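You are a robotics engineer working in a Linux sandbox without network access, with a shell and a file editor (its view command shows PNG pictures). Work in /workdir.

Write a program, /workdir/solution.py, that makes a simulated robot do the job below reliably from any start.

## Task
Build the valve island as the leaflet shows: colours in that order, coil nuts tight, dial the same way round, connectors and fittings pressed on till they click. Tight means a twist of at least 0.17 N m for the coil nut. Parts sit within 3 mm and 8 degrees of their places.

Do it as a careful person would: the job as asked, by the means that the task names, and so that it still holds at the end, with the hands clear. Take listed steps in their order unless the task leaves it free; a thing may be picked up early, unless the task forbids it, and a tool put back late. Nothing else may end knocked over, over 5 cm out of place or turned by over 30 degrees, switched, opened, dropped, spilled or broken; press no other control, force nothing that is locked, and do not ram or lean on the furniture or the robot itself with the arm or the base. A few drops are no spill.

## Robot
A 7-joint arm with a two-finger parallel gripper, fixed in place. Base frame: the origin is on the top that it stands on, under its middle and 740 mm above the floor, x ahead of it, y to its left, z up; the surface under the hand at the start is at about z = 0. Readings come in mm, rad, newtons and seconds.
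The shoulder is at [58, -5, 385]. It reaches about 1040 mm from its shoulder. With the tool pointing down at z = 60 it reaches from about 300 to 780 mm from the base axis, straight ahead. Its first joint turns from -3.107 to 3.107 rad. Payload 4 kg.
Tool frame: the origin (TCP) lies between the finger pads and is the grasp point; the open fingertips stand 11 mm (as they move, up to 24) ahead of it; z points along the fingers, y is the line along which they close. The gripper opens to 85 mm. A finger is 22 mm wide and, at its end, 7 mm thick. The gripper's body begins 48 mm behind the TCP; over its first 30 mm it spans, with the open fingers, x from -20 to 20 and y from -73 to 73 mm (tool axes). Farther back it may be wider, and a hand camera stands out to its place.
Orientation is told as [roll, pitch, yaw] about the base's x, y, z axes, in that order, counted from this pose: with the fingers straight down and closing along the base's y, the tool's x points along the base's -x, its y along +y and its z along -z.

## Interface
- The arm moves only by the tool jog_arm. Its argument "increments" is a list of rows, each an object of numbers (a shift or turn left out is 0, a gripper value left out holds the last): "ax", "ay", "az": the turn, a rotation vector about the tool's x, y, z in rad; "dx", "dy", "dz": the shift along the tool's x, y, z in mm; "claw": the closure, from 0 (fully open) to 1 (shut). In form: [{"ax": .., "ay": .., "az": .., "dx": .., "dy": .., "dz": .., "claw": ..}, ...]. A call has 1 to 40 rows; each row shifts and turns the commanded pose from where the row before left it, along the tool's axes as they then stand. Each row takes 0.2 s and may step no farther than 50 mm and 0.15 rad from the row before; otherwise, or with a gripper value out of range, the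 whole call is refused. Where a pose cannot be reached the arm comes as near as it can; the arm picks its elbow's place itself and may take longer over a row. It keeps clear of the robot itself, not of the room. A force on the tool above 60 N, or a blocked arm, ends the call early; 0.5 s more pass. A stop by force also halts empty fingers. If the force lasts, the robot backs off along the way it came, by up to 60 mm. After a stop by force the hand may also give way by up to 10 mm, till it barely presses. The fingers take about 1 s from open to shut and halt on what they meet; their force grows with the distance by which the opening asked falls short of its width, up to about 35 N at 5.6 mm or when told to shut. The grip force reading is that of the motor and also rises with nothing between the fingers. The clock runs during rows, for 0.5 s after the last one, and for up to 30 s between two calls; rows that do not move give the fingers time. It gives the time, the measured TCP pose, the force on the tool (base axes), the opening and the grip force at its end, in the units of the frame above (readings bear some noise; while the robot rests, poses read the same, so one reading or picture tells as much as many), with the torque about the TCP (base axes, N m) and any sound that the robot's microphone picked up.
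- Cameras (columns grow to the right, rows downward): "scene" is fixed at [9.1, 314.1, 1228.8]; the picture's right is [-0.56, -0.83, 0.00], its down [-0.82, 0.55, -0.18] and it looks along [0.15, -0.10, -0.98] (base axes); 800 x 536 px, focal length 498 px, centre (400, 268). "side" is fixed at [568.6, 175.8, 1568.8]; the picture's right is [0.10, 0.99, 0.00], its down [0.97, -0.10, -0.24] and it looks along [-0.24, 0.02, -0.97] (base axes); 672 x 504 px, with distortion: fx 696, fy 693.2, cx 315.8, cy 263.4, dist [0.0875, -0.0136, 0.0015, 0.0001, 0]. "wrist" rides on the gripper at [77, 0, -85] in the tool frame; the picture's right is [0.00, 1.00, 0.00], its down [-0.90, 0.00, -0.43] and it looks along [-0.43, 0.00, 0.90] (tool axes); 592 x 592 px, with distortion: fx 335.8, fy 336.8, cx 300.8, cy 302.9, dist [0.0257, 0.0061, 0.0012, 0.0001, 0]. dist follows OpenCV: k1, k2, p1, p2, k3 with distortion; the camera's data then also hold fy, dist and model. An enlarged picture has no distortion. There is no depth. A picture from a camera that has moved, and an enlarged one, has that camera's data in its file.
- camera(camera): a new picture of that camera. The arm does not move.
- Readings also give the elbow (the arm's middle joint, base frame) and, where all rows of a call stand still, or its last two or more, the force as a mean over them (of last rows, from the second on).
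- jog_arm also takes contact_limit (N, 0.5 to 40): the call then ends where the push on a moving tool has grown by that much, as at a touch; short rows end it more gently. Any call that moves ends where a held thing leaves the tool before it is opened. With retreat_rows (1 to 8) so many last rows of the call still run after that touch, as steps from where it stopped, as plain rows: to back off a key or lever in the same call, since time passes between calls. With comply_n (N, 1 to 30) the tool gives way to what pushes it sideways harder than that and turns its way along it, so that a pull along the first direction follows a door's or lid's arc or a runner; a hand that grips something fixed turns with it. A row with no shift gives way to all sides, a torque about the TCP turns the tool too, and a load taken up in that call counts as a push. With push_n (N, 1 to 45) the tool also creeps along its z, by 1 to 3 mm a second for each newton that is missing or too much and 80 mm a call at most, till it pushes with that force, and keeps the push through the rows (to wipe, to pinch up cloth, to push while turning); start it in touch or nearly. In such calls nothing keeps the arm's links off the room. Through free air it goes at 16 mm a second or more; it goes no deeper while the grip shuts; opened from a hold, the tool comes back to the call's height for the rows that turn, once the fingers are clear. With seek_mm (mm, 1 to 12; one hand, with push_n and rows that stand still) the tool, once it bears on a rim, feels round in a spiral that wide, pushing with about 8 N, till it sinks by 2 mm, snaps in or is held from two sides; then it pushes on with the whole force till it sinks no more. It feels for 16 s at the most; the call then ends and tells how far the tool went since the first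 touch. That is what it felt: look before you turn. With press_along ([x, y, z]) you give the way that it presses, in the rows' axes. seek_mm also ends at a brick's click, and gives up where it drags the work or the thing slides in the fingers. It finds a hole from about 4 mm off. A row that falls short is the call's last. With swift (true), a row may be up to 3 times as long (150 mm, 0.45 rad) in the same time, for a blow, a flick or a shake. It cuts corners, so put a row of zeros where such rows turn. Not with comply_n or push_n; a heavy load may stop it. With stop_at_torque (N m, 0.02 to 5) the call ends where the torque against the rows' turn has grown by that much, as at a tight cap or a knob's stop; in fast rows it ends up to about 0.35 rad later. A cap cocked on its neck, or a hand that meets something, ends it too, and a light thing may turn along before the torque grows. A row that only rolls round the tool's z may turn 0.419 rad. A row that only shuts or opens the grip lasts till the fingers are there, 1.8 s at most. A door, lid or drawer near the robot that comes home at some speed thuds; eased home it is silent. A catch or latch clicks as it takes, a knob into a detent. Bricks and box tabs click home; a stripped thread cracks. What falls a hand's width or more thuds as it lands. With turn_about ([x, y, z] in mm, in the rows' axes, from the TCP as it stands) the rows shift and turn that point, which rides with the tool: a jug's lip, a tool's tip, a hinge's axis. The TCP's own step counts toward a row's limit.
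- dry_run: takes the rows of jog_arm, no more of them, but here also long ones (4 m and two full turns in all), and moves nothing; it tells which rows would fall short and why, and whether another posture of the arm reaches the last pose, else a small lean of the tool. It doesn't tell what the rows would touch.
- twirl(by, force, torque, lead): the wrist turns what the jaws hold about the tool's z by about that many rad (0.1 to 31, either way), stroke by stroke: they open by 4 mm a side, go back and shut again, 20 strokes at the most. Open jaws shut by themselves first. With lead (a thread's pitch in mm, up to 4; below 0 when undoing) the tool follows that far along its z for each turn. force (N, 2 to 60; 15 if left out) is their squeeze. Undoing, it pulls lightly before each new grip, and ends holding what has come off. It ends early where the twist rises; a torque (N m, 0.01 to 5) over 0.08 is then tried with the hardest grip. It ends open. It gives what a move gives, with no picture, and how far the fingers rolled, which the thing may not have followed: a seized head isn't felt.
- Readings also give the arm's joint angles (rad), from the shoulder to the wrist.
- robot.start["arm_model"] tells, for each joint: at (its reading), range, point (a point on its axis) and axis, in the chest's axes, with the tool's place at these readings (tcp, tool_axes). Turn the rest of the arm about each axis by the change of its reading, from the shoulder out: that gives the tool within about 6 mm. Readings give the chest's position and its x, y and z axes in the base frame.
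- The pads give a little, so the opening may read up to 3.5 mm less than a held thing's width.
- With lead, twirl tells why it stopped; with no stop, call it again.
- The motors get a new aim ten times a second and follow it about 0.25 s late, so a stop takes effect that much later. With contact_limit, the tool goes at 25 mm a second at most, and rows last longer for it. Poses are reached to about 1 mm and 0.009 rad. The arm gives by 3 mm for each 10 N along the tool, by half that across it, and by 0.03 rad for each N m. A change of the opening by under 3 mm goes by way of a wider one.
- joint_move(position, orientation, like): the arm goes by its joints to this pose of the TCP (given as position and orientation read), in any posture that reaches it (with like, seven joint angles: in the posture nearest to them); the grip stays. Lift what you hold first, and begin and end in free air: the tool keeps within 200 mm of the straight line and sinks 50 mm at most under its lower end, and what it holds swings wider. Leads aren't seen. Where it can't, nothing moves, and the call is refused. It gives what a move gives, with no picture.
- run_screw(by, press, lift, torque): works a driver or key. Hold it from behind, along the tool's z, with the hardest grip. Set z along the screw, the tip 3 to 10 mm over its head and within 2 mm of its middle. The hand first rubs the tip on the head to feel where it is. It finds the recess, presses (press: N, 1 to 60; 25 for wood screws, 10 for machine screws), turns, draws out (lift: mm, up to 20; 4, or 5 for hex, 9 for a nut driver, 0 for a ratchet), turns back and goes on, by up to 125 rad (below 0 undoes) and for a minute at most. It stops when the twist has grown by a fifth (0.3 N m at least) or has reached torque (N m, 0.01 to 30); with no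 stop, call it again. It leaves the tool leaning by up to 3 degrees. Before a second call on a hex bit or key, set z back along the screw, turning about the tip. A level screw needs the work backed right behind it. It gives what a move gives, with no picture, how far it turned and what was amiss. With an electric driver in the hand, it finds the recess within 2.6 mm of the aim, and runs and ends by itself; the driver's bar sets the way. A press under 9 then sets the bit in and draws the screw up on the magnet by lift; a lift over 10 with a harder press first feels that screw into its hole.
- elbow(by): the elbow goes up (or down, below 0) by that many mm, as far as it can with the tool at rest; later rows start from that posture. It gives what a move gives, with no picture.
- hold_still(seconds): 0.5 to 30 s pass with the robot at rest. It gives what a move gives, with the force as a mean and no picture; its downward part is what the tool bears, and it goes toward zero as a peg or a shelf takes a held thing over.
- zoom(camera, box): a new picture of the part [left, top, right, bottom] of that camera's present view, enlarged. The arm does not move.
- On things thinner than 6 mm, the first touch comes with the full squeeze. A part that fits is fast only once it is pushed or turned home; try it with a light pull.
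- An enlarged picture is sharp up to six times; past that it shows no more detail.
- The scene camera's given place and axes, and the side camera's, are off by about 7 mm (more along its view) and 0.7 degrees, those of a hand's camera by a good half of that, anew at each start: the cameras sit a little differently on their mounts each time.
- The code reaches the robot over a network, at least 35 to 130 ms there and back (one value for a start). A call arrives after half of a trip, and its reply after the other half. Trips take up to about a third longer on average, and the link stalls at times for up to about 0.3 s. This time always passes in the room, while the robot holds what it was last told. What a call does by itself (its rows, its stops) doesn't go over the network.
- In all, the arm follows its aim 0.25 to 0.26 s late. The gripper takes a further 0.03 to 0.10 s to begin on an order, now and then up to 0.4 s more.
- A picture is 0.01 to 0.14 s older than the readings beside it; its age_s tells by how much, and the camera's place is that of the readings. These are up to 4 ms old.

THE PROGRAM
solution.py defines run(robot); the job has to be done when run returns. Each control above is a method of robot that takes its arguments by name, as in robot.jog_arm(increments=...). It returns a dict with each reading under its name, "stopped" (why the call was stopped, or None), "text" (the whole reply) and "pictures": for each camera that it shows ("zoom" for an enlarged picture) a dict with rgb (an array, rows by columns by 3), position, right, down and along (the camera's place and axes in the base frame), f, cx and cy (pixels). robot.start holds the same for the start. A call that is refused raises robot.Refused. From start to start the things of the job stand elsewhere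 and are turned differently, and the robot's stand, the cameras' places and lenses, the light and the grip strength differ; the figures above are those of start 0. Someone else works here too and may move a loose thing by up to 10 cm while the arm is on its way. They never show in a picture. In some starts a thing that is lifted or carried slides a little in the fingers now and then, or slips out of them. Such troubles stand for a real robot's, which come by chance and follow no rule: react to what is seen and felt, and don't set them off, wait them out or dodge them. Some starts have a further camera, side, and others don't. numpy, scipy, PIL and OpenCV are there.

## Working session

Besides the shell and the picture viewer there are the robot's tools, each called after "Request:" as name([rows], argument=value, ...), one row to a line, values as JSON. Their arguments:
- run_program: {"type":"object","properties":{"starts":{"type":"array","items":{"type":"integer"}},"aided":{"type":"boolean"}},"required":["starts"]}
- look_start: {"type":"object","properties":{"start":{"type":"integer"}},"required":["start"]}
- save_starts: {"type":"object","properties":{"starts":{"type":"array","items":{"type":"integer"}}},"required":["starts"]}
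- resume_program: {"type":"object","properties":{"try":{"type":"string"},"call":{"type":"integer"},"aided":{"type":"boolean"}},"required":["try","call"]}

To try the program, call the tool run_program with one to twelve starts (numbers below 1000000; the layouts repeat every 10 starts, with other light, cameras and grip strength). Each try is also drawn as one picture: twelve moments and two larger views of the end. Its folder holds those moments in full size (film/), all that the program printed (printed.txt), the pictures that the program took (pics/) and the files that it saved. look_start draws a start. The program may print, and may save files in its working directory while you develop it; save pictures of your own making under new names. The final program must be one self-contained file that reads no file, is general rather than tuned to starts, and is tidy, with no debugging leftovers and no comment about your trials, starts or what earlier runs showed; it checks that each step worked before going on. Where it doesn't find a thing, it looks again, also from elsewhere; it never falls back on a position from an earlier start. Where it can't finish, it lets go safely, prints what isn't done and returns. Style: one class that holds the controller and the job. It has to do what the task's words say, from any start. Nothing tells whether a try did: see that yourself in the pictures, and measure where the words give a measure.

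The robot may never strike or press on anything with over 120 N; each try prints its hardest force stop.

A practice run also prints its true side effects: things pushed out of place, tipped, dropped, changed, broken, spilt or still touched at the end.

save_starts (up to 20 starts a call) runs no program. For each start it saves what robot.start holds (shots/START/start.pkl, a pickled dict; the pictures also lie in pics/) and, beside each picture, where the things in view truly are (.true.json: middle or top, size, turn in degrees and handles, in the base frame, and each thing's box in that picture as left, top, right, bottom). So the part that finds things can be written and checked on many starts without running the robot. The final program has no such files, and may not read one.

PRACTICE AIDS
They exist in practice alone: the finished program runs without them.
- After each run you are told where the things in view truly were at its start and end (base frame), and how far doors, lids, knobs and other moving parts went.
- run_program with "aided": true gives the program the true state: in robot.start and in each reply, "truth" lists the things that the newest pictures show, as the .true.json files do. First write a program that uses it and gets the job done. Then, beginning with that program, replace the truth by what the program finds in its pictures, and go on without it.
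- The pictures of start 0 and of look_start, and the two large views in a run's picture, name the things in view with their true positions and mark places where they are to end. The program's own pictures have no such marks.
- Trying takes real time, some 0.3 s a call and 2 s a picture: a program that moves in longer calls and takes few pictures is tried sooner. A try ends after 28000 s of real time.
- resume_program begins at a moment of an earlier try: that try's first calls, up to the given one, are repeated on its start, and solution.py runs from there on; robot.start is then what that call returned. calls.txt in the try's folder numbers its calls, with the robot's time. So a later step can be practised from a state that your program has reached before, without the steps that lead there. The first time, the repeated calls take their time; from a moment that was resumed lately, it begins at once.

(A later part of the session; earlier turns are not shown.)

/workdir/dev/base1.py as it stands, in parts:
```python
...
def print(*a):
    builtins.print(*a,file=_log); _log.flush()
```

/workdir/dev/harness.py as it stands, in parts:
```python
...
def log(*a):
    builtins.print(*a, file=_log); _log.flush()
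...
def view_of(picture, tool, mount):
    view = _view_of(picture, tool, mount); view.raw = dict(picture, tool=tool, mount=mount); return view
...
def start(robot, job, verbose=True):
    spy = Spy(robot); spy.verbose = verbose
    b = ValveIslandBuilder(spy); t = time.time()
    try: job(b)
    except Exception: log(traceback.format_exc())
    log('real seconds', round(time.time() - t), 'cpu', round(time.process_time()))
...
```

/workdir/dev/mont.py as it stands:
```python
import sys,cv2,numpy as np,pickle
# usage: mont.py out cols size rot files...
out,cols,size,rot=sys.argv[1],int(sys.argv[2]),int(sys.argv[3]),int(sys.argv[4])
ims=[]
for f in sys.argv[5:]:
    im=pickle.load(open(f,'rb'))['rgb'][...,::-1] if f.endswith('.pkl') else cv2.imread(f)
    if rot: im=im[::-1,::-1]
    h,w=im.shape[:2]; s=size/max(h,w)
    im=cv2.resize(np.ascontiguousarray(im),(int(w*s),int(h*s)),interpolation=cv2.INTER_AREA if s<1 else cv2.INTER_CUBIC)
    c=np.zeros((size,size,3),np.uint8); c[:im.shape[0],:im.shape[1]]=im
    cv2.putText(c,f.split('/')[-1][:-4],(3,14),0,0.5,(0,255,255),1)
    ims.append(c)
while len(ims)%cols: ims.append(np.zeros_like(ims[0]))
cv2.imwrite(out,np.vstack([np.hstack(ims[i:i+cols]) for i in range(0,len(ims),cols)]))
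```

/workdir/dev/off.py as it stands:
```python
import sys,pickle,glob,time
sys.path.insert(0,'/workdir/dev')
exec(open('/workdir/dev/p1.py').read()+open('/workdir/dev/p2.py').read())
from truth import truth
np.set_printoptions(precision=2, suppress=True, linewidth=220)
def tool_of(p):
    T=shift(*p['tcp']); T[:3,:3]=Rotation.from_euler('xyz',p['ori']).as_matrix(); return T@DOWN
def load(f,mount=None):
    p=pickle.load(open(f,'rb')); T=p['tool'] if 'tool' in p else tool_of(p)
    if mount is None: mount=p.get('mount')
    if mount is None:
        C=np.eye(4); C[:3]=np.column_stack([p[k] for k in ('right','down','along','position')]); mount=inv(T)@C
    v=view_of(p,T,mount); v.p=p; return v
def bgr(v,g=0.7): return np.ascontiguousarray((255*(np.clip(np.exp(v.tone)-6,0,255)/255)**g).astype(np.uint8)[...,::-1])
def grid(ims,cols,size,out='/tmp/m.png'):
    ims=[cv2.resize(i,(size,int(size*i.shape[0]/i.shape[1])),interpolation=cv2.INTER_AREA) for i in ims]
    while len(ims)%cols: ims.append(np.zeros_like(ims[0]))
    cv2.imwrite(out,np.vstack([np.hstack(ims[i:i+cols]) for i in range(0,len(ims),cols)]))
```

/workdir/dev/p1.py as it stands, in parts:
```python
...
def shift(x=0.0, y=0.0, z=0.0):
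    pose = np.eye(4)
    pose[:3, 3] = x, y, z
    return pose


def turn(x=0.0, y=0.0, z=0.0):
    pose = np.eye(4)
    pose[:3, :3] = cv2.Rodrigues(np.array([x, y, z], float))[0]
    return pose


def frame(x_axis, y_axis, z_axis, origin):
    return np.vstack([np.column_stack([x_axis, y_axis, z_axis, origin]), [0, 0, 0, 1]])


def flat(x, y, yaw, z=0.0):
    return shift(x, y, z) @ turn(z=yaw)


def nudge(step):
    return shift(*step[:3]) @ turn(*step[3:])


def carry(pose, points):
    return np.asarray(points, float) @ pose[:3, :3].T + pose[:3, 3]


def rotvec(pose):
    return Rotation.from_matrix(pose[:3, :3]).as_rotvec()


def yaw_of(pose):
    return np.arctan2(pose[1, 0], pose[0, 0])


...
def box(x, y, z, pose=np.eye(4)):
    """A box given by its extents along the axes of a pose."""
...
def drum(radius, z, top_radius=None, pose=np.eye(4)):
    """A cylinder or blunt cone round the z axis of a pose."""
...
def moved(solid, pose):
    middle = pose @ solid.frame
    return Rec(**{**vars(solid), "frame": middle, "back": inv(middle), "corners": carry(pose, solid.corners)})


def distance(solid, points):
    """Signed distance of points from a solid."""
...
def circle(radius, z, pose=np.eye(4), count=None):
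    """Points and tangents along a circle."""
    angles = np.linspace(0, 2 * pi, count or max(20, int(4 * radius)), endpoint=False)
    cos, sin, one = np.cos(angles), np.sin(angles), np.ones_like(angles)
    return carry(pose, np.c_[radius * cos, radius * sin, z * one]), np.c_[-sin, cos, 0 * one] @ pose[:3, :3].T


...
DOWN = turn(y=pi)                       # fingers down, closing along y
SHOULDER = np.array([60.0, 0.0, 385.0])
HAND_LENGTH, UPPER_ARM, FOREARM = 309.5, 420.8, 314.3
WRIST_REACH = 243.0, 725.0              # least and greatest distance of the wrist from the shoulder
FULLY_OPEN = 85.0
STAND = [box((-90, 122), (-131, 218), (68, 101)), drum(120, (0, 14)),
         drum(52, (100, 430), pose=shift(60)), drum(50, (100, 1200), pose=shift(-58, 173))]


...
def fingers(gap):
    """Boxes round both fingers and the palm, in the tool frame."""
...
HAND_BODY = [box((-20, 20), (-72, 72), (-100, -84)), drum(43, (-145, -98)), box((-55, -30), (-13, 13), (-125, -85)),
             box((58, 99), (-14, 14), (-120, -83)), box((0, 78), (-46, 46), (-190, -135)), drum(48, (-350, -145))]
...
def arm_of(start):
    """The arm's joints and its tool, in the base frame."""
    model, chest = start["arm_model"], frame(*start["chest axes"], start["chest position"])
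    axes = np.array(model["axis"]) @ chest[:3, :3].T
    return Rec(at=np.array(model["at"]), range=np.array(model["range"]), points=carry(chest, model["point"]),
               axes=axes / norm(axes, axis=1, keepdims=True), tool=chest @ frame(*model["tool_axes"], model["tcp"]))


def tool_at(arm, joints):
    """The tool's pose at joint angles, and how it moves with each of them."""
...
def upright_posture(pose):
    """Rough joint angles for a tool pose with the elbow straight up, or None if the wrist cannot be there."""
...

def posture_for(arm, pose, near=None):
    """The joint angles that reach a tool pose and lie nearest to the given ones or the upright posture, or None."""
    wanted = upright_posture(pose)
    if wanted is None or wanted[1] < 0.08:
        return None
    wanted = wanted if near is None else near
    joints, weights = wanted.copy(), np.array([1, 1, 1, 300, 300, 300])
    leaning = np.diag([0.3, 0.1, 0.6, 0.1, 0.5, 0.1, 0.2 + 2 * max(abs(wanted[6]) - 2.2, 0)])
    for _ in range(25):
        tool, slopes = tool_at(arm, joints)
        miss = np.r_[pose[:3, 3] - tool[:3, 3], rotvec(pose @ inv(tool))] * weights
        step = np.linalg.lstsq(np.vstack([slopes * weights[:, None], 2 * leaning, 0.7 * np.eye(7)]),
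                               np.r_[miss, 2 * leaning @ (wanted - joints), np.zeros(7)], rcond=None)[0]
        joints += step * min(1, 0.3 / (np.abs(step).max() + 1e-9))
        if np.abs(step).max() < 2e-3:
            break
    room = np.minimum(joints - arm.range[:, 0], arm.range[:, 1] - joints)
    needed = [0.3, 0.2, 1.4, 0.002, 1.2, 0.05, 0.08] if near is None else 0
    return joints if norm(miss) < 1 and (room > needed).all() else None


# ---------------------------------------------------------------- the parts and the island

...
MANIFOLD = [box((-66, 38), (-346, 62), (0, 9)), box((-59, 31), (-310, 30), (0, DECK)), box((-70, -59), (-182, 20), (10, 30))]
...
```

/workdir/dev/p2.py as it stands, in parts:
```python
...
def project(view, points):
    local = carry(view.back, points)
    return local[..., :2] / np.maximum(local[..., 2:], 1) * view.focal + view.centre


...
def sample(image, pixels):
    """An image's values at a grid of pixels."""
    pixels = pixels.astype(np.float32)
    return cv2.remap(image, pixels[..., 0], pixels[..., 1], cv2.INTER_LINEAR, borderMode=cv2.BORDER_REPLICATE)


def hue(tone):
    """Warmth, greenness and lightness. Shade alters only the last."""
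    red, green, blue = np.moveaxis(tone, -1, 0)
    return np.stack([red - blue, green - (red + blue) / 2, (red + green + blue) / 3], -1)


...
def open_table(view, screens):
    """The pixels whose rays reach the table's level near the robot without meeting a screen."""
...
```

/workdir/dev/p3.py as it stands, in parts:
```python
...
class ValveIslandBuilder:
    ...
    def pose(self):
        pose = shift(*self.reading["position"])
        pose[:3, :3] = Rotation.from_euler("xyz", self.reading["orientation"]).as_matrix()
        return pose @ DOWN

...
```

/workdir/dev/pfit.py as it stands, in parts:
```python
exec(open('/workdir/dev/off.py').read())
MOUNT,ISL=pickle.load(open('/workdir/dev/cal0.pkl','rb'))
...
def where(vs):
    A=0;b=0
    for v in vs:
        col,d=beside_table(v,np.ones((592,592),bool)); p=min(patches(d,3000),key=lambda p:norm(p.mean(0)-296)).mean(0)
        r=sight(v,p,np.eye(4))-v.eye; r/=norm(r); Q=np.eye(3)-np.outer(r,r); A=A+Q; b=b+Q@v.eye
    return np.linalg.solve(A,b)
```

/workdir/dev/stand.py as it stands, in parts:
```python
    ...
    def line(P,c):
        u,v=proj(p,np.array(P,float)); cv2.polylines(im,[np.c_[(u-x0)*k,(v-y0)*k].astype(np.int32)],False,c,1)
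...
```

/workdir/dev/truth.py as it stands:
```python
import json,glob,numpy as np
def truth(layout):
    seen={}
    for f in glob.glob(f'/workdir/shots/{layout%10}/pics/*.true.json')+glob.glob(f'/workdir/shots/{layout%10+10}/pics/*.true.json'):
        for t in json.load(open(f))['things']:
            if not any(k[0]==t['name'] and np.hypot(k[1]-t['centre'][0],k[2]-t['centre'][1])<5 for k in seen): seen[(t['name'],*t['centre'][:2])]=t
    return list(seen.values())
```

View /tmp/m.png

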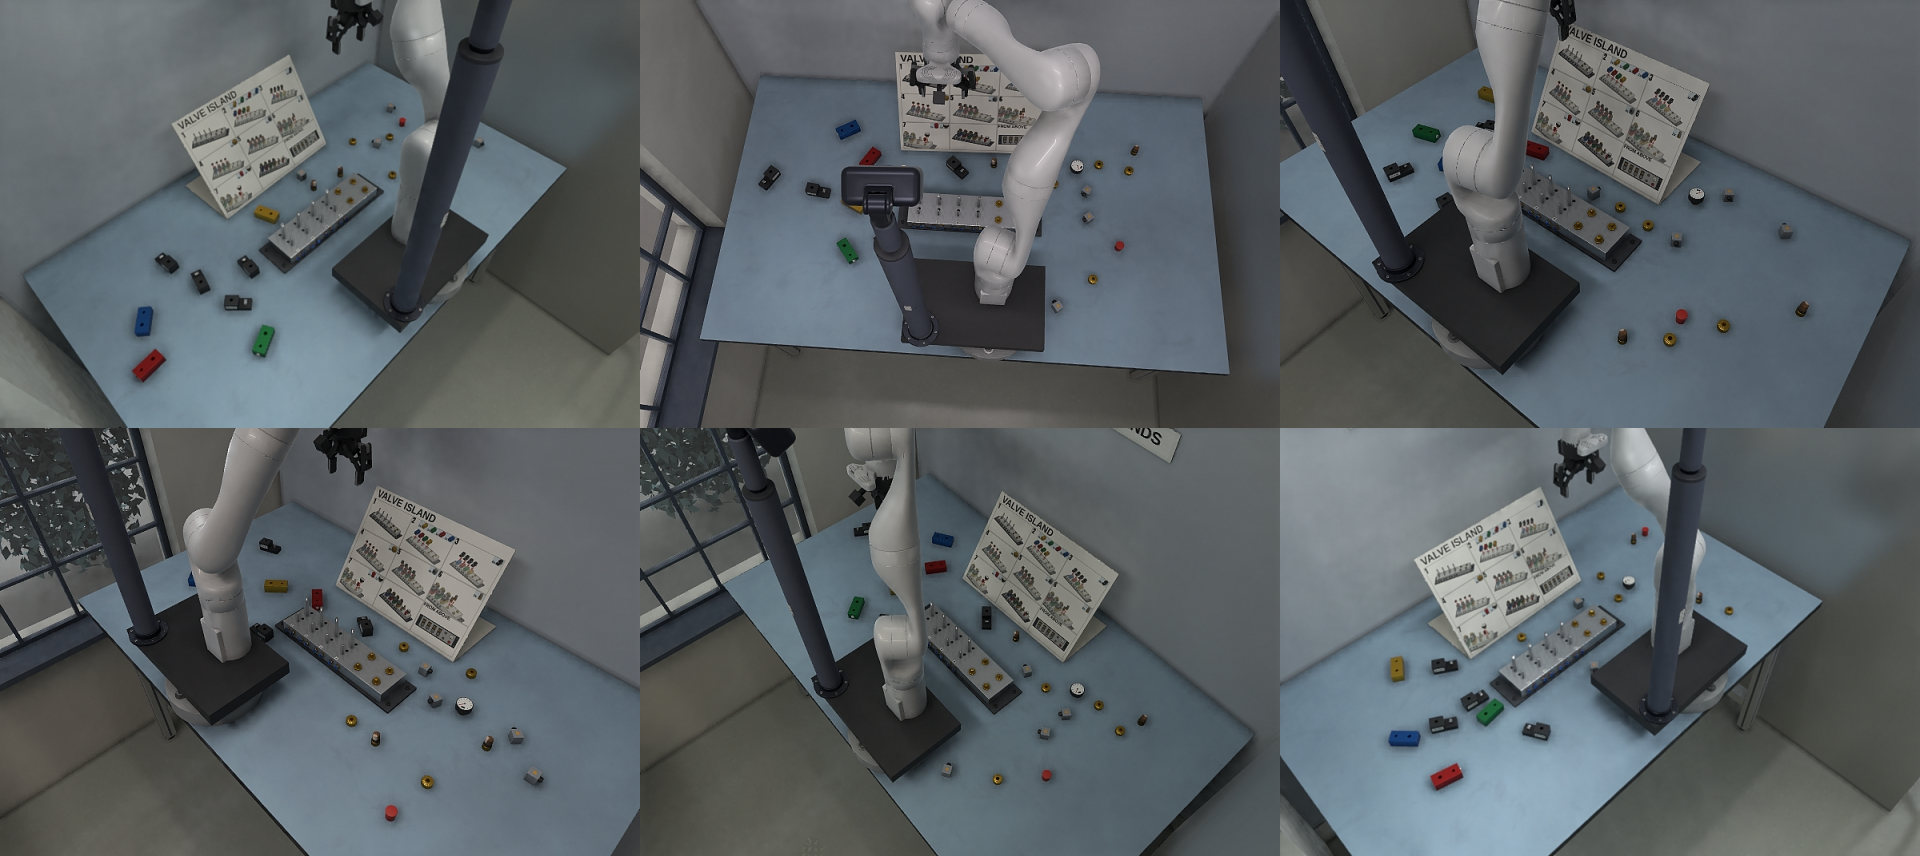

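```bash
cd /workdir; grep "joint_move" runs/016_start30/log.txt | cut -c1-230; python3 dev/mont.py /tmp/m.png 2 900 0 runs/016_start30/film/11*.png runs/016_start30/film/10*.png runs/016_start38/film/11*.png runs/016_start31/film/11*.png; python3 - <<'E'
import pickle
st=pickle.load(open('/workdir/shots/0/start.pkl','rb')); print(st.keys()); print(st['text'][:1500])
E
```

```text
   2 joint_move 0  t 7.0 [423.1, 112.3, 350.1] [-0.002, 0.0, -2.838] F [-0.1, 0.5, 0.0] T [-0.03, 0.01, 0.0] gap 85.1 0.1 q [0.32, 0.23, 0.03, 1.78, -0.01, 1.13, 0.02] dq 0.03  
   5 joint_move 0  t 16.7 [386.2, 175.6, 331.5] [0.0, -0.023, 0.0] F [0.1, 0.3, 0.5] T [0.0, -0.04, -0.02] gap 85.1 0.0 q [0.5, 0.22, 0.01, 1.87, 0.01, 1.04, 2.64] dq 0.00  
   10 joint_move 0  t 20.0 [293.4, 267.7, 156.9] [-0.302, 0.133, 0.243] F [0.0, -0.1, 0.0] T [-0.02, -0.01, -0.04] gap 85.1 0.1 q [1.02, 0.69, 0.08, 1.86, 0.12, 0.9, 2.36] dq 0.02  
   13 joint_move 0  t 22.4 [294.0, 267.8, 210.0] [-0.297, 0.131, 0.242] F [-0.1, -0.4, -0.1] T [-0.01, -0.03, 0.0] gap 85.1 0.1 q [0.98, 0.58, 0.02, 1.82, 0.15, 1.03, 2.34] dq 0.05  
   14 joint_move 0  t 25.7 [278.7, 168.1, 155.3] [-0.18, 0.427, -0.792] F [0.2, 0.8, -0.2] T [-0.02, 0.01, -0.01] gap 85.1 0.0 q [-0.02, 0.7, -0.47, 2.12, -0.04, 0.72, 2.01] dq 0.03  
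   15 joint_move 0  t 28.9 [301.0, 121.1, 209.8] [-0.297, 0.698, -1.944] F [0.8, 0.1, -0.4] T [0.01, 0.01, -0.03] gap 85.1 0.0 q [-1.0, 0.8, -0.95, 2.4, -0.26, 0.42, 1.71] dq 0.01  
   16 joint_move 0  t 30.6 [301.7, 121.7, 89.6] [-0.295, 0.7, -1.941] F [-1.2, 0.4, -0.2] T [0.0, -0.01, 0.0] gap 85.1 0.1 q [-0.86, 1.18, -0.71, 2.4, -0.09, 0.08, 1.81] dq 0.04  
   19 joint_move 0  t 32.9 [302.0, 121.5, 130.8] [-0.293, 0.697, -1.939] F [-0.5, 0.1, 0.0] T [0.0, -0.01, 0.02] gap 85.1 0.0 q [-0.89, 1.05, -0.78, 2.42, -0.13, 0.17, 1.76] dq 0.01  
   20 joint_move 0  t 36.8 [309.6, 165.2, 208.3] [0.002, 0.644, -1.567] F [0.1, 0.0, 0.1] T [0.02, -0.04, 0.04] gap 85.1 0.1 q [-0.27, 0.47, -0.24, 2.47, -1.17, 0.59, 2.74] dq 0.02  
   23 joint_move 0  t 46.9 [322.2, 218.9, 169.7] [-0.178, 0.007, -2.784] F [-0.2, -0.9, 0.2] T [0.0, 0.01, -0.01] gap 85.1 0.0 q [0.37, 0.49, -0.22, 2.22, -0.18, 0.4, -0.03] dq 0.04  
   24 joint_move 0  t 48.0 [322.1, 218.7, 132.3] [-0.178, 0.005, -2.784] F [-0.2, -0.5, 0.1] T [0.0, 0.0, 0.02] gap 85.1 0.1 q [0.37, 0.6, -0.22, 2.25, -0.19, 0.27, -0.01] dq 0.04  
   27 joint_move 0  t 50.4 [322.7, 218.2, 170.3] [-0.176, 0.008, -2.784] F [0.2, 0.4, -0.2] T [0.02, 0.02, 0.0] gap 85.1 0.2 q [0.37, 0.49, -0.22, 2.22, -0.18, 0.4, -0.03] dq 0.00  
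   28 joint_move 0  t 54.5 [309.6, 199.8, 170.2] [0.002, 0.443, -1.571] F [-0.9, 0.3, -0.9] T [0.02, 0.03, -0.03] gap 85.1 0.1 q [-0.31, 0.64, -0.78, 2.44, 0.2, 0.07, 1.04] dq 0.10  
   29 joint_move 0  t 55.8 [309.6, 199.6, 118.6] [-0.002, 0.445, -1.571] F [0.4, -1.0, -0.2] T [0.01, 0.03, 0.04] gap 85.1 0.0 q [-0.18, 0.79, -0.6, 2.46, 0.13, -0.13, 1.2] dq 0.01  
   32 joint_move 0  t 58.5 [310.5, 199.5, 169.9] [0.002, 0.447, -1.57] F [0.1, 0.1, -0.2] T [-0.07, -0.02, 0.02] gap 85.1 0.0 q [-0.31, 0.64, -0.77, 2.44, 0.11, 0.07, 1.14] dq 0.01  
   33 joint_move 0  t 62.3 [297.1, 218.7, 149.1] [-0.07, 0.009, -2.183] F [0.5, -0.7, -0.4] T [0.0, 0.0, 0.0] gap 85.1 0.0 q [0.45, 0.55, -0.3, 2.23, 0.22, 0.4, 0.05] dq 0.02  
   34 joint_move 0  t 66.3 [311.1, 277.3, 216.1] [0.244, 0.188, -2.864] F [-0.5, -0.8, 0.4] T [0.04, 0.01, 0.01] gap 85.1 0.1 q [1.18, 0.46, 0.14, 2.03, 0.37, 0.73, -1.09] dq 0.02  
   37 joint_move 0  t 70.3 [260.6, 320.1, 129.9] [0.602, 0.335, 2.761] F [0.2, 0.1, 0.1] T [0.03, -0.02, -0.03] gap 85.1 0.1 q [1.28, 0.99, 0.11, 1.48, 0.19, 1.3, -1.79] dq 0.01  
   38 joint_move 0  t 71.2 [260.2, 319.6, 110.5] [0.6, 0.342, 2.759] F [-0.6, -0.5, -0.7] T [-0.01, -0.05, 0.05] gap 85.1 0.0 q [1.28, 1.02, 0.11, 1.48, 0.19, 1.27, -1.8] dq 0.01  
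   41 joint_move 0  t 73.7 [260.7, 320.2, 210.8] [0.595, 0.342, 2.759] F [0.2, 0.3, -0.4] T [0.01, 0.04, 0.0] gap 85.1 0.1 q [1.29, 0.84, 0.12, 1.48, 0.2, 1.45, -1.76] dq 0.01  
   42 joint_move 0  t 77.6 [239.2, 232.0, 209.8] [-0.464, 0.562, 2.204] F [-0.5, -0.5, -0.7] T [0.01, -0.02, 0.04] gap 85.1 0.0 q [2.39, 0.75, 1.08, 2.45, 0.21, 0.32, -2.43] dq 0.03  
   43 joint_move 0  t 79.0 [240.2, 231.5, 142.6] [-0.464, 0.564, 2.203] F [-1.0, 0.4, 0.2] T [-0.02, -0.03, -0.01] gap 85.1 0.1 q [2.26, 0.96, 0.89, 2.47, 0.09, 0.11, -2.47] dq 0.01  
   REFUSED 46 joint_move {'position': [48.90418152551025, 379.83796915577193, 350.0], 'orientation': [0.0, -2.220446049250313e-16, -1.5415926535897932], 'like': [1.597143871127867, 0.2303188904615095, 0.0004943387218523233, 1.7841
    self.reading = self.robot.joint_move(position=pose[:3, 3].tolist(), orientation=angles.tolist(), like=joints.tolist())
dict_keys(['stopped', 'text', 'time', 'position', 'orientation', 'force', 'ft_torque', 'finger_gap', 'grasp_force', 'joint angles', 'elbow', 'chest position', 'chest axes', 'pictures', 'arm_model'])
time: 0.0
position: [512.2, 67.6, 299.9]
orientation: [0.0, 0.0, 0.0]
force: [-0.5, -0.1, 0.1]
ft_torque: [-0.01, 0.0, -0.03]
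finger_gap: 85.1
grasp_force: 0.0
joint angles: [-0.466, 0.674, -1.026, 1.609, 0.607, 1.211, 2.456]
elbow: [284.9, -126.6, 715.3]
chest position: [0.1, 0.1, 384.9]
chest axes: [[1.0, 0.0, 0.0], [0.0, 1.0, 0.0], [0.0, 0.0, 1.0]]
```

View /tmp/m.png

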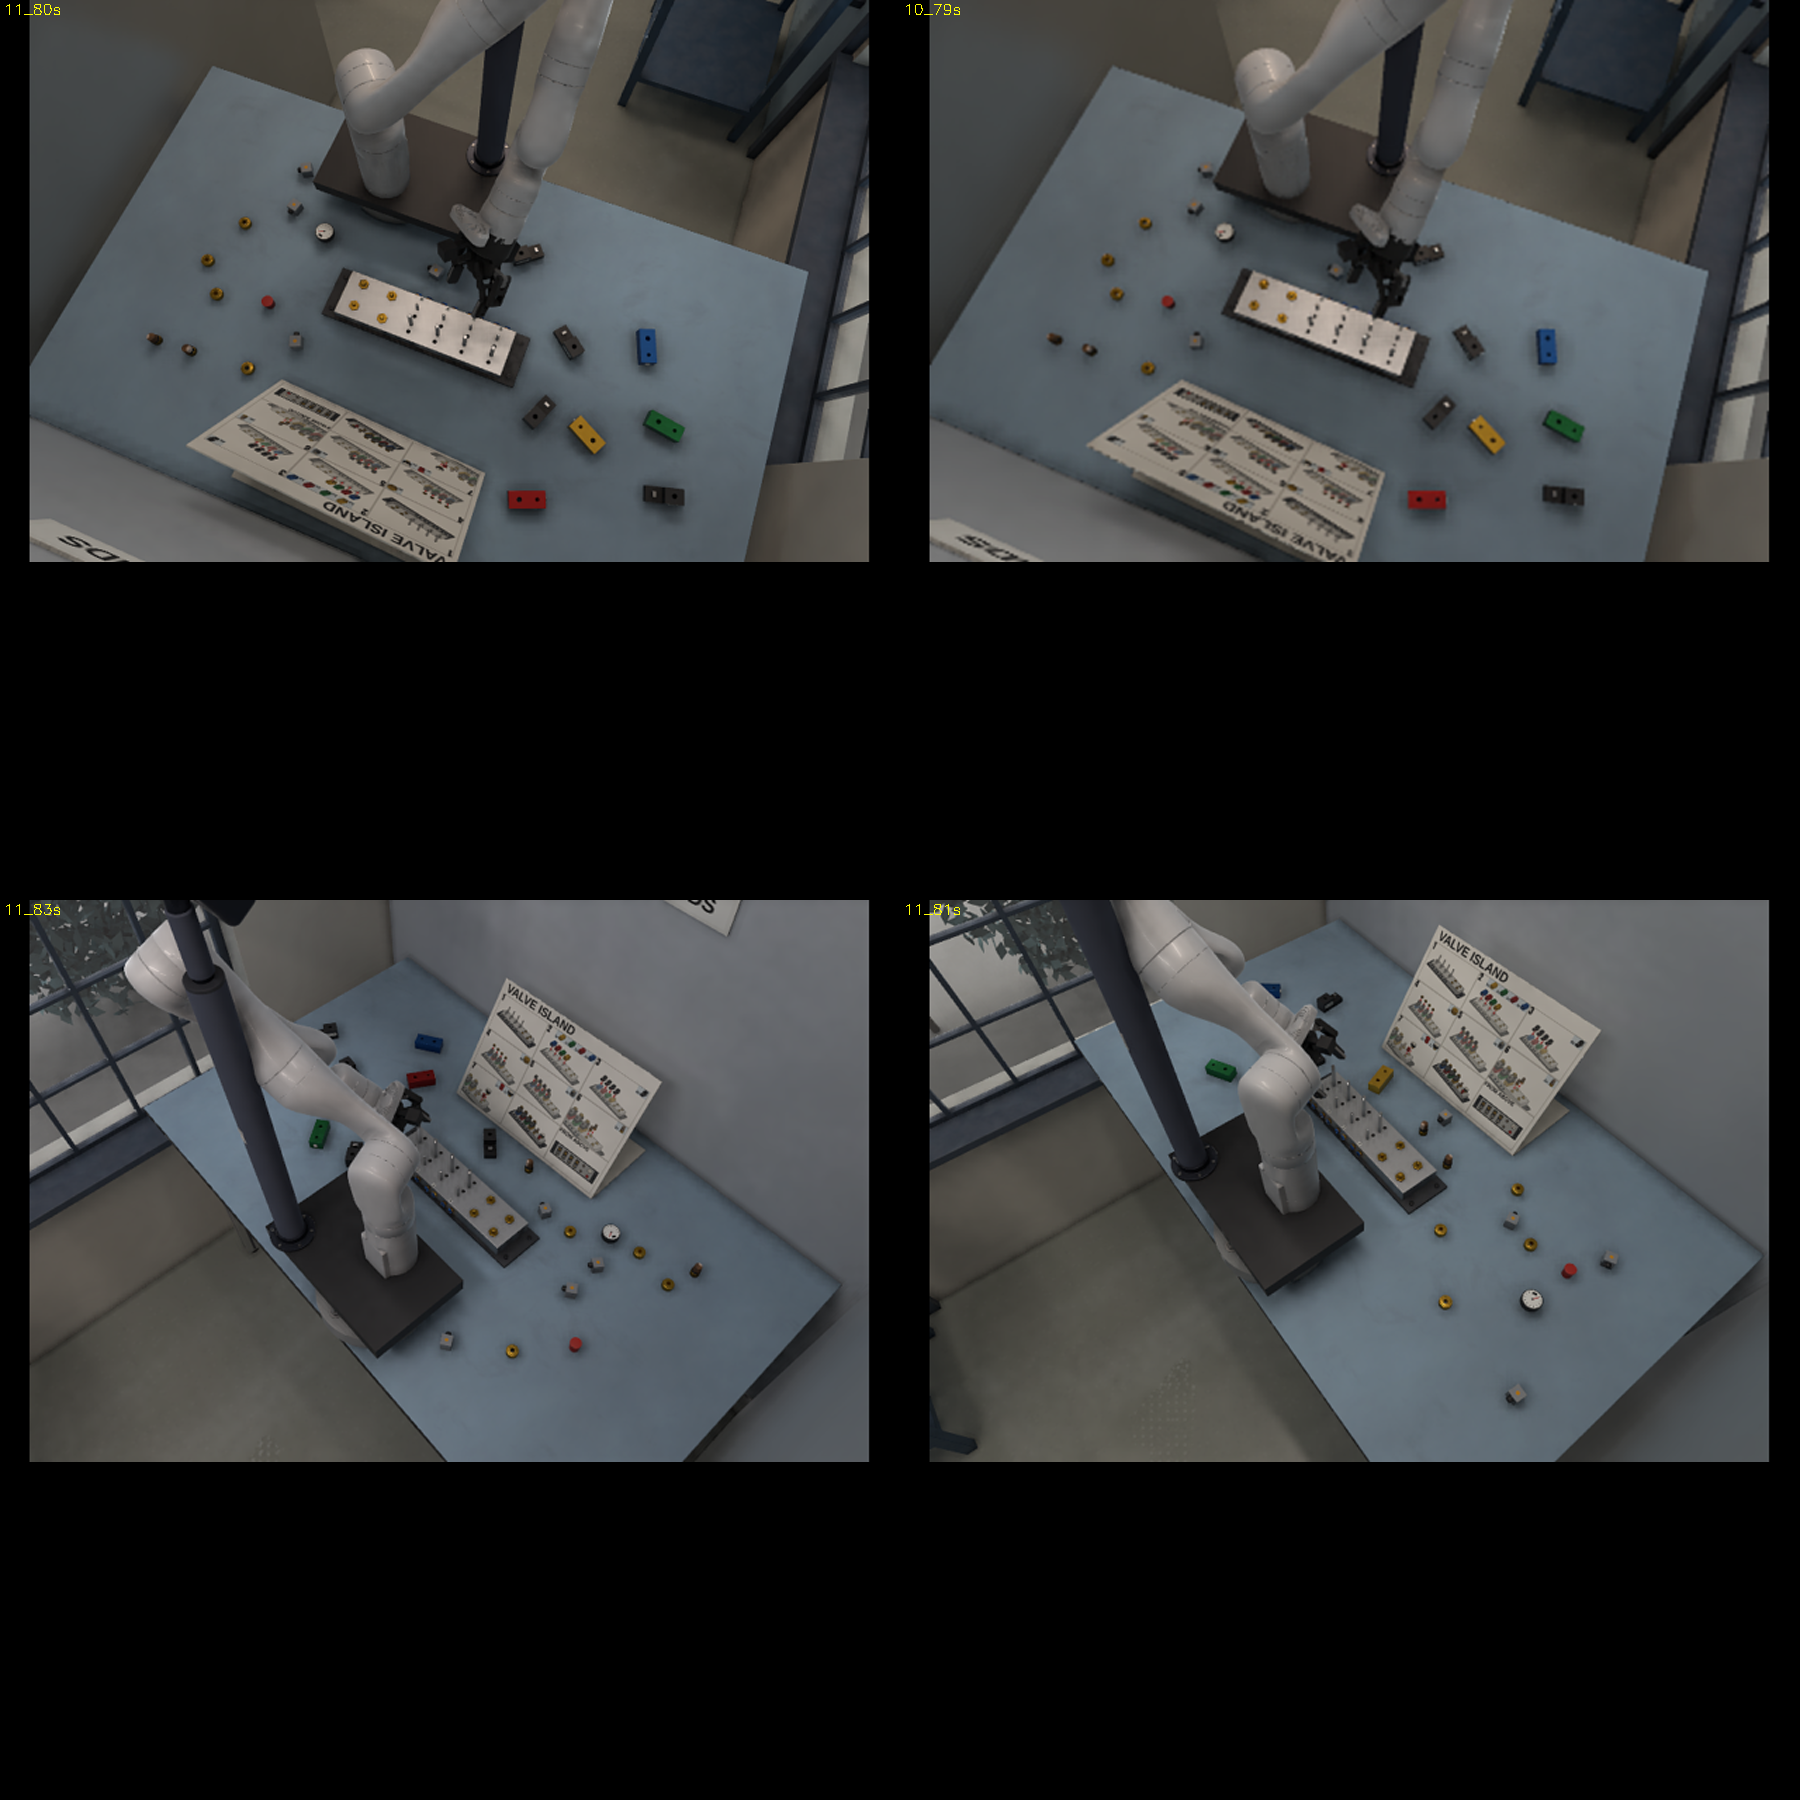

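```bash
cd /workdir; cat > /tmp/a.py <<'E'
exec(open('/workdir/dev/off.py').read())
ims=[]
for s in (0,8,15,6,18,16):
    p=pickle.load(open(f'shots/{s}/start.pkl','rb'))['pictures']['scene']
    C=frame(*[p[k] for k in ('right','down','along','position')]); v=view_of(p,C,np.eye(4)); im=bgr(v)
    for z in range(100,1200,100):
        u=project(v,np.array([-58,173,z])); cv2.circle(im,tuple(int(a) for a in u),2,(0,255,0),-1); cv2.putText(im,str(z//100),tuple(int(a)+3 for a in u),0,0.4,(0,255,255),1)
    B=box((-70,40),(110,236),(830,930))
    for i in range(8):
        for bit in (1,2,4):
            if not i&bit: cv2.line(im,*[tuple(int(a) for a in project(v,B.corners[j])) for j in (i,i|bit)],(0,0,255),1)
    ims.append(cv2.resize(im,(800,536)))
grid(ims,3,660)
E
python3 /tmp/a.py
```

```text
(no output)
```

View /tmp/m.png

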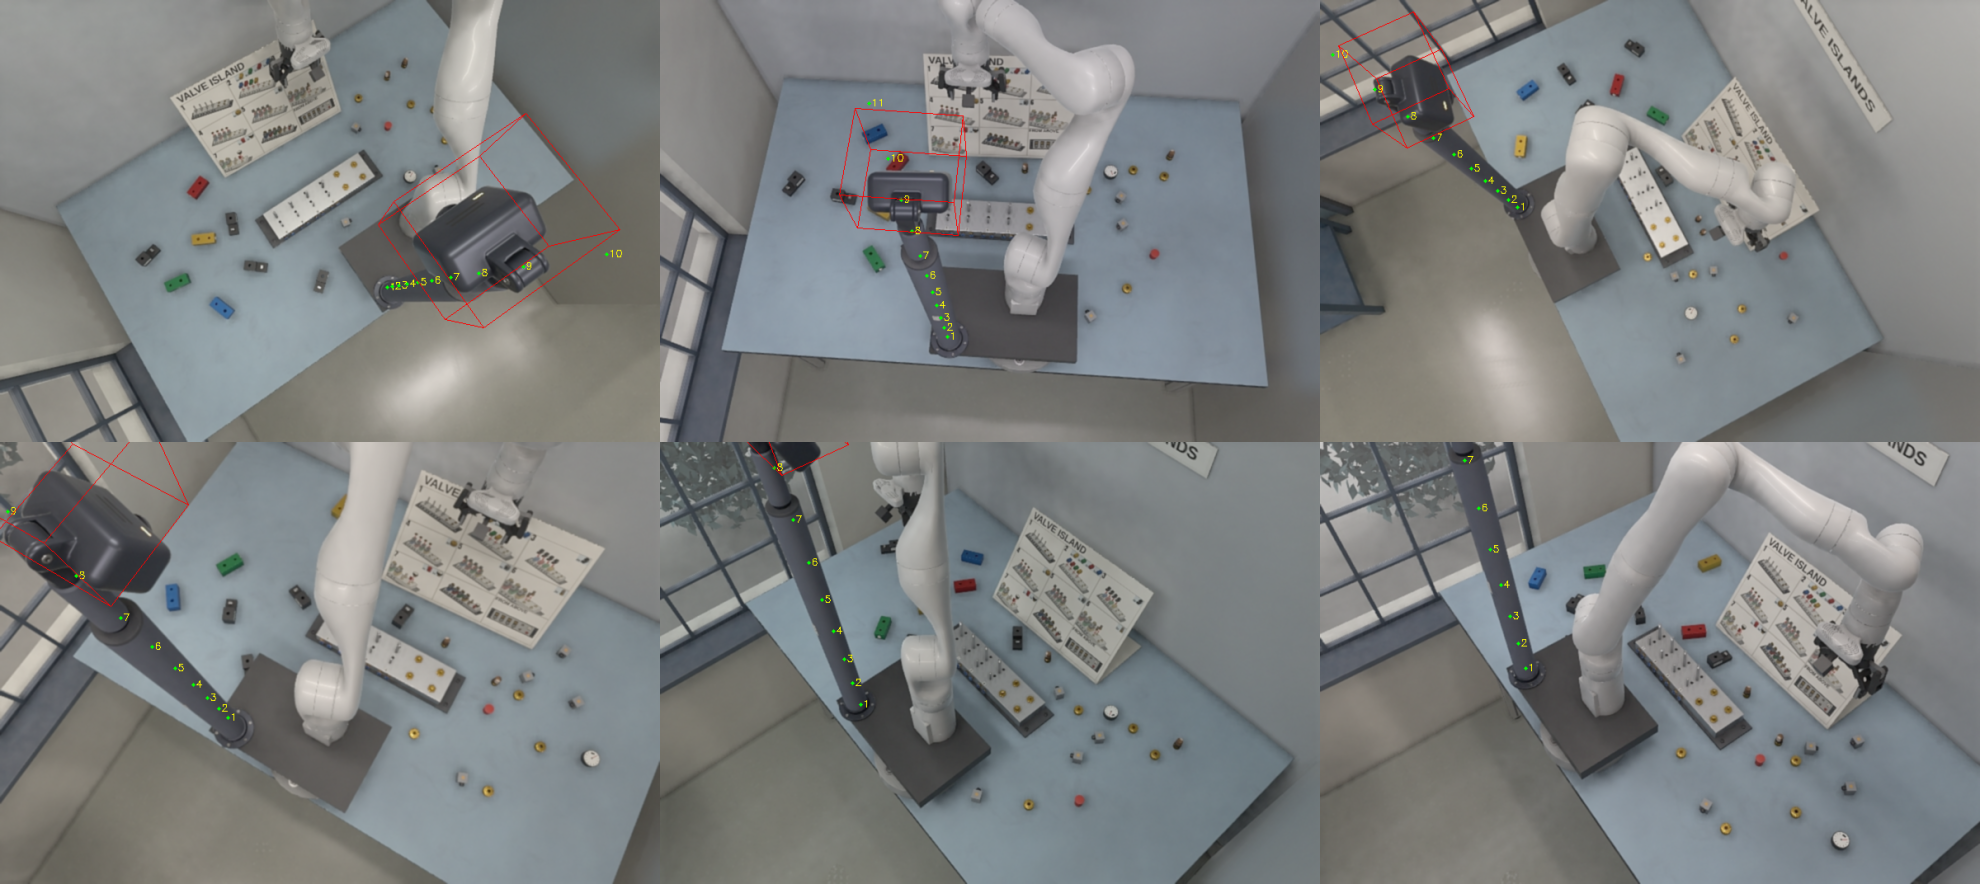

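```bash
cd /workdir
python3 - <<'E'
s=open('dev/p1.py').read()
s=s.replace('''STAND = [box((-90, 122), (-131, 218), (68, 101)), drum(120, (0, 14)),
         drum(52, (100, 430), pose=shift(60)), drum(50, (100, 1200), pose=shift(-58, 173))]
''','''MAST = [drum(30, (100, 900), pose=shift(-58, 175)), box((-75, 38), (122, 230), (772, 890))]
STAND = MAST + [box((-90, 122), (-131, 218), (68, 101)), drum(120, (0, 14)), drum(52, (100, 430), pose=shift(60))]
''')
a=s.index('def posture_for'); b=s.index('# ---------------------------------------------------------------- the parts')
s=s[:a]+'''def clear_of_mast(joints, pose, margin=20):
    """Whether the upper arm and the forearm keep a margin from the robot's mast."""
    bearing, lean = joints[:2]
    elbow = SHOULDER + UPPER_ARM * np.array([np.sin(lean) * np.cos(bearing), np.sin(lean) * np.sin(bearing), np.cos(lean)])
    links = np.vstack([np.linspace(elbow, end, 16) for end in (SHOULDER, pose[:3, 3] - HAND_LENGTH * pose[:3, 2])])
    return all(distance(solid, links).min() > LINK_RADIUS + margin for solid in MAST)


def solve_joints(arm, pose, wanted, stiffness):
    """The joint angles that reach a tool pose and lie nearest to the wanted ones, or None."""
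    joints, weights, pull = wanted.copy(), np.array([1, 1, 1, 300, 300, 300]), np.diag(stiffness)
    for _ in range(25):
        tool, slopes = tool_at(arm, joints)
        miss = np.r_[pose[:3, 3] - tool[:3, 3], rotvec(pose @ inv(tool))] * weights
        step = np.linalg.lstsq(np.vstack([slopes * weights[:, None], pull, 0.7 * np.eye(7)]),
                               np.r_[miss, pull @ (wanted - joints), np.zeros(7)], rcond=None)[0]
        joints += step * min(1, 0.3 / (np.abs(step).max() + 1e-9))
        if np.abs(step).max() < 2e-3:
            break
    return joints if norm(miss) < 1 else None


def posture_for(arm, pose, near=None):
    """Joint angles for a tool pose, near the given ones or with the elbow up, swung clear of the mast; or None."""
    upright = upright_posture(pose)
    if upright is None or upright[1] < 0.08:
        return None
    wanted = upright if near is None else near
    needed = [0.3, 0.2, 1.9, 0.002, 1.2, 0.05, 0.08] if near is None else 0
    for swing in (0, 0.3, 0.6, 0.9):
        stiffness = [2 if swing else 0.6, 0.2, 1.2, 0.2, 1, 0.2, 0.4 + 4 * max(abs(wanted[6]) - 2.2, 0)]
        joints = solve_joints(arm, pose, wanted - swing * np.array([1, 0, 1, 0, 0, 0, 0]), stiffness)
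        if joints is None or (np.minimum(joints - arm.range[:, 0], arm.range[:, 1] - joints) <= needed).any():
            return None
        if clear_of_mast(joints, pose, 32):
            return joints
    return None


'''+s[b:]
s=s.replace("HAND_LENGTH, UPPER_ARM, FOREARM = 309.5, 420.8, 314.3","HAND_LENGTH, UPPER_ARM, FOREARM, LINK_RADIUS = 309.5, 420.8, 314.3, 50.0")
open('dev/p1.py','w').write(s)
E
cat > /tmp/a.py <<'E'
exec(open('/workdir/dev/off.py').read())
st=pickle.load(open('shots/0/start.pkl','rb')); arm=arm_of(st)
for ring, bearings in (((380, 0), (1.6,1.3,0.95, -1.6)), ((470, 0.45), (1.4, 0.75)),((420,0),(1.6,1.2))):
    for b in bearings:
        p=shift(*SHOULDER[:2]) @ turn(z=b) @ flat(ring[0], 0, pi, 350) @ turn(y=ring[1]) @ DOWN
        print(ring,b,posture_for(arm,p))
for xy in ((14,363),(76,306),(91,242),(111,525),(133,248),(159,249),(-20,400)):
    for z in (35,100,200):
        az=np.arctan2(xy[1],xy[0]-60)
        print(xy,z,[posture_for(arm,flat(*xy,az+pi,z)@turn(y=l)@DOWN) for l in (0,-0.2)])
# ortho of the page
ims=[]
for s in (30,32,33,35):
    v=load(f'runs/016_start{s}/page.pkl'); I=v.p['island']
    g=np.stack(np.meshgrid(np.arange(250,-530,-1.),np.arange(450,60,-1.)),-1); P=carry(I,np.dstack([g[...,1],g[...,0],0*g[...,0]]))
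    ims.append(sample(bgr(v),project(v,P)))
grid(ims,2,780)
E
python3 /tmp/a.py
```

```text
(380, 0) 1.6 [ 0.87  0.39 -1.    1.76  0.35  1.18 -0.37]
(380, 0) 1.3 [ 0.77  0.3  -0.68  1.77  0.2   1.15 -0.21]
(380, 0) 0.95 [ 0.95  0.23  0.    1.78 -0.    1.13  0.  ]
(380, 0) -1.6 [-1.6   0.23  0.    1.78 -0.    1.13  0.  ]
(470, 0.45) 1.4 [ 0.66  0.28 -0.91  1.95  0.48  0.6  -0.44]
(470, 0.45) 0.75 [ 0.75  0.17 -0.    1.98 -0.    0.55  0.01]
(420, 0) 1.6 [ 0.94  0.5  -1.    1.64  0.44  1.25 -0.42]
(420, 0) 1.2 [ 0.94  0.34 -0.35  1.65  0.12  1.17 -0.12]
(14, 363) 35 [array([ 1.1 ,  1.15, -0.89,  2.11,  1.49,  0.79, -1.33]), array([ 1.56,  0.94, -0.2 ,  1.92,  0.33,  0.52, -0.3 ])]
(14, 363) 100 [array([ 1.41,  0.74, -0.4 ,  2.12,  0.72,  0.41, -0.69]), array([ 1.52,  0.79, -0.26,  1.92,  0.29,  0.67, -0.28])]
(14, 363) 200 [array([ 1.26,  0.53, -0.6 ,  2.05,  0.46,  0.69, -0.46]), array([ 1.27,  0.66, -0.64,  1.86,  0.42,  0.98, -0.42])]
(76, 306) 35 [array([ 1.51,  0.86, -0.  ,  2.32,  0.  , -0.04,  0.  ]), array([1.52, 0.89, 0.  , 2.12, 0.  , 0.33, 0.  ])]
(76, 306) 100 [array([ 1.36,  0.67, -0.21,  2.32,  0.66,  0.21, -0.66]), array([1.52, 0.71, 0.  , 2.13, 0.  , 0.5 , 0.  ])]
(76, 306) 200 [array([ 1.05,  0.43, -0.6 ,  2.24,  0.43,  0.59, -0.45]), array([ 1.06,  0.56, -0.64,  2.05,  0.39,  0.87, -0.42])]
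(91, 242) 35 [array([ 1.44,  0.9 ,  0.  ,  2.52,  0.  , -0.27,  0.  ]), array([1.44, 0.88, 0.  , 2.32, 0.  , 0.14, 0.  ])]
(91, 242) 100 [None, array([1.44, 0.67, 0.  , 2.33, 0.  , 0.34, 0.  ])]
(91, 242) 200 [array([ 0.95,  0.32, -0.6 ,  2.42,  0.38,  0.49, -0.42]), array([ 0.95,  0.45, -0.63,  2.25,  0.35,  0.76, -0.4 ])]
(111, 525) 35 [array([ 1.47,  1.01, -0.  ,  1.56,  0.  ,  0.57,  0.  ]), array([1.47, 1.11, 0.  , 1.29, 0.  , 0.94, 0.  ])]
(111, 525) 100 [array([ 1.47,  0.89,  0.  ,  1.56, -0.  ,  0.7 ,  0.  ]), array([1.47, 1.  , 0.  , 1.3 , 0.  , 1.04, 0.  ])]
(111, 525) 200 [array([ 1.47,  0.72,  0.  ,  1.5 , -0.  ,  0.92,  0.  ]), array([1.47, 0.85, 0.  , 1.24, 0.  , 1.24, 0.  ])]
(133, 248) 35 [array([ 1.28,  0.88,  0.  ,  2.47,  0.  , -0.22,  0.  ]), array([1.28, 0.88, 0.  , 2.28, 0.  , 0.18, 0.  ])]
(133, 248) 100 [array([ 1.28,  0.63, -0.  ,  2.48,  0.  ,  0.03,  0.  ]), array([1.28, 0.68, 0.  , 2.28, 0.  , 0.38, 0.  ])]
(133, 248) 200 [array([ 1.03,  0.3 , -0.3 ,  2.38,  0.19,  0.48, -0.2 ]), array([ 1.03,  0.42, -0.32,  2.21,  0.17,  0.74, -0.19])]
(159, 249) 35 [array([ 1.19,  0.88,  0.  ,  2.44,  0.  , -0.18,  0.  ]), array([1.19, 0.88, 0.  , 2.25, 0.  , 0.21, 0.  ])]
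(159, 249) 100 [array([ 1.19,  0.64, -0.  ,  2.45,  0.  ,  0.06,  0.  ]), array([1.19, 0.68, 0.  , 2.25, 0.  , 0.4 , 0.  ])]
(159, 249) 200 [array([ 0.94,  0.31, -0.3 ,  2.36,  0.19,  0.49, -0.21]), array([1.19, 0.4 , 0.  , 2.19, 0.  , 0.75, 0.  ])]
(-20, 400) 35 [array([ 1.58,  0.92, -0.27,  1.98,  0.7 ,  0.33, -0.65]), array([ 1.46,  1.04, -0.49,  1.76,  0.65,  0.73, -0.56])]
(-20, 400) 100 [array([ 1.46,  0.8 , -0.45,  1.98,  0.68,  0.52, -0.63]), array([ 1.59,  0.84, -0.27,  1.77,  0.29,  0.77, -0.26])]
(-20, 400) 200 [array([ 1.35,  0.6 , -0.6 ,  1.92,  0.48,  0.77, -0.45]), array([ 1.36,  0.73, -0.64,  1.71,  0.44,  1.06, -0.41])]
```

View /tmp/m.png

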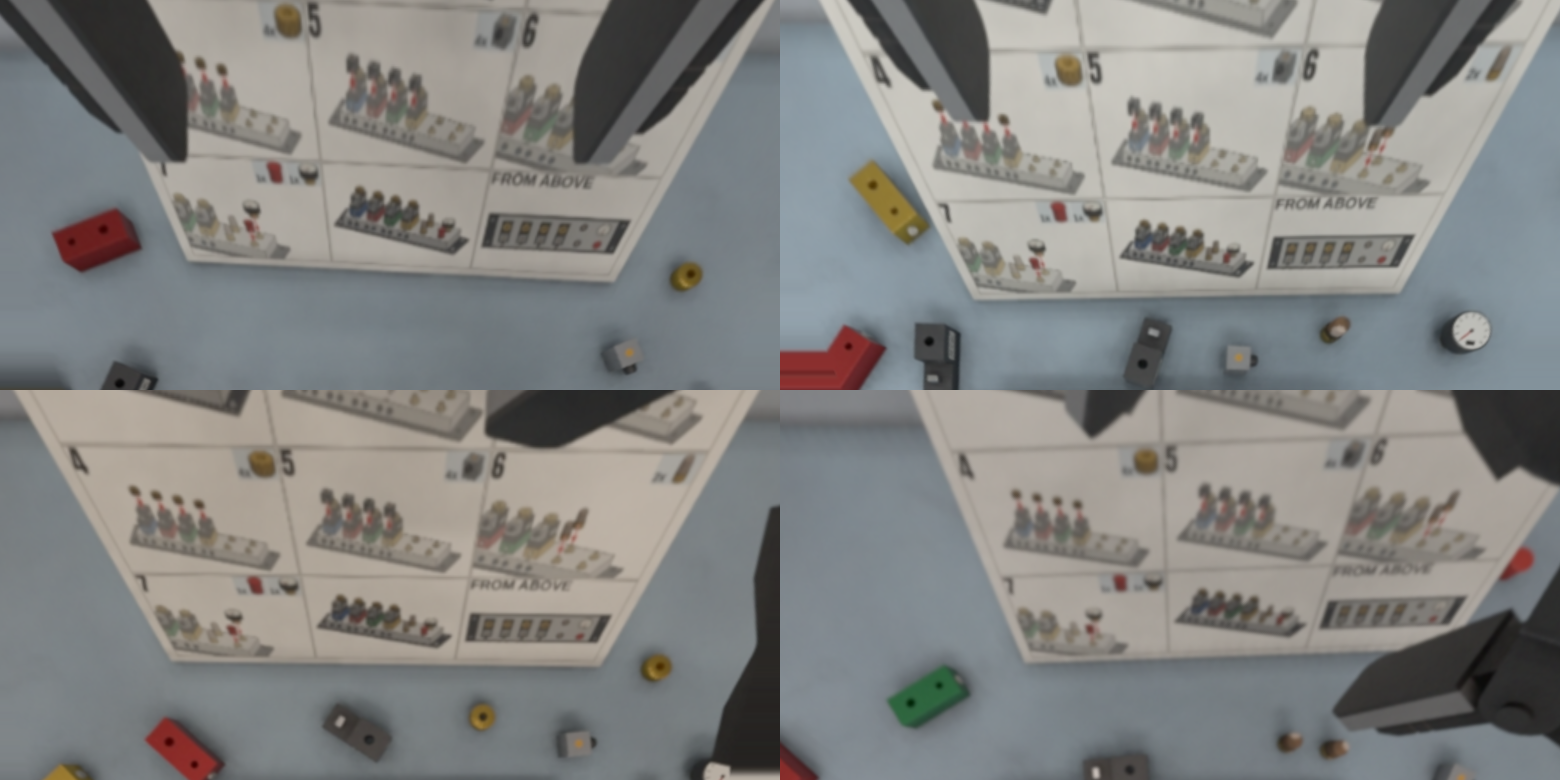

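```bash
cd /workdir; cat >> dev/off.py <<'E'
import re
def calibrated(run,name):
    L=open(f'{run}/log.txt').read(); m=re.search(r'calibrated \d+ \[(.*?)\] \[(.*?)\] \[(.*?)\]',L)
    p=pickle.load(open(f'{run}/{name}.pkl','rb'))
    if not m: return load(f'{run}/{name}.pkl')
    x=np.r_[np.array(m[1].split(),float),np.array(m[2].split(),float)/1000]; I=np.array(m[3].split(),float)
    v=load(f'{run}/{name}.pkl',p['mount']@nudge(x)); v.p['island']=flat(I[0],I[1],np.radians(I[5])); return v
E
cat > /tmp/a.py <<'E'
exec(open('/workdir/dev/off.py').read())
def foot(view, island):
    colour = hue(view.tone); free=open_table(view,STAND+[moved(s,island) for s in MANIFOLD]+[moved(s,view.tool) for s in fingers(85)+HAND_BODY[:1]])
    near=sample(colour,project(view,carry(island,np.dstack(np.meshgrid(np.arange(50,110,4.),np.arange(-400,100,4.),[0.])).reshape(1,-1,3)[...,:] if 0 else np.stack(np.meshgrid(np.arange(50,110,4.),np.arange(-400,100,4.),[0.]),-1).reshape(1,-1,3))))
    colour-=np.median(near[0],0)
    paper=np.where(free,np.where((colour[...,0]>0.12)&(colour[...,2]>0),1,-1),0).astype(np.float32)
    grid=np.stack(np.meshgrid(np.arange(-140,141,2.),np.arange(-380,381,2.),[0.]),-1)[:,:,0]
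    T=-np.ones((241,21),np.float32); T[14:-14,10:]=1
    best=[]
    for yaw in np.arange(-0.4,0.4,0.01):
        F=island@flat(200,-140,yaw)
        sc=cv2.matchTemplate(sample(paper,project(view,carry(F,grid))),T,cv2.TM_CCORR); r,c=np.unravel_index(sc.argmax(),sc.shape)
        best.append((sc.max()/T.size,F@shift(*grid[r+120,c+10])))
    return max(best,key=lambda b:b[0])
ims=[]
for s in (30,32,33,34,35,36):
    v=calibrated(f'runs/016_start{s}','page'); I=v.p['island']; sc,F=foot(v,I); print(s,sc,(inv(I)@F)[:2,3],np.degrees(yaw_of(inv(I)@F)))
    P=F@turn(z=-pi/2)@turn(x=np.radians(60))
    g=np.stack(np.meshgrid(np.arange(-240,240,.5),np.arange(330,-20,-.5),[0.]),-1)[:,:,0]
    im=sample(bgr(v),project(v,carry(P,g)))
    for x in range(-200,201,100): cv2.line(im,((x+240)*2,0),((x+240)*2,700),(0,255,0),1)
    for y in range(0,301,100): cv2.line(im,(0,(330-y)*2),(960,(330-y)*2),(0,255,0),1)
    ims.append(im)
grid(ims,3,660)
E
python3 /tmp/a.py
```

```text
30 0.8882103 [ 193.76 -145.76] -2.291831180523276
32 0.91075546 [ 144.33 -157.12] 1.1459155902616665
33 0.91350794 [ 174.02 -137.74] -0.5729577951308048
34 0.8493871 [159.22 -98.76] -1.7188733853924525
35 0.6917612 [ 186.17 -194.6 ] 2.2918311805233142
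36 0.8633152 [ 179.86 -236.88] 2.2918311805233142
```

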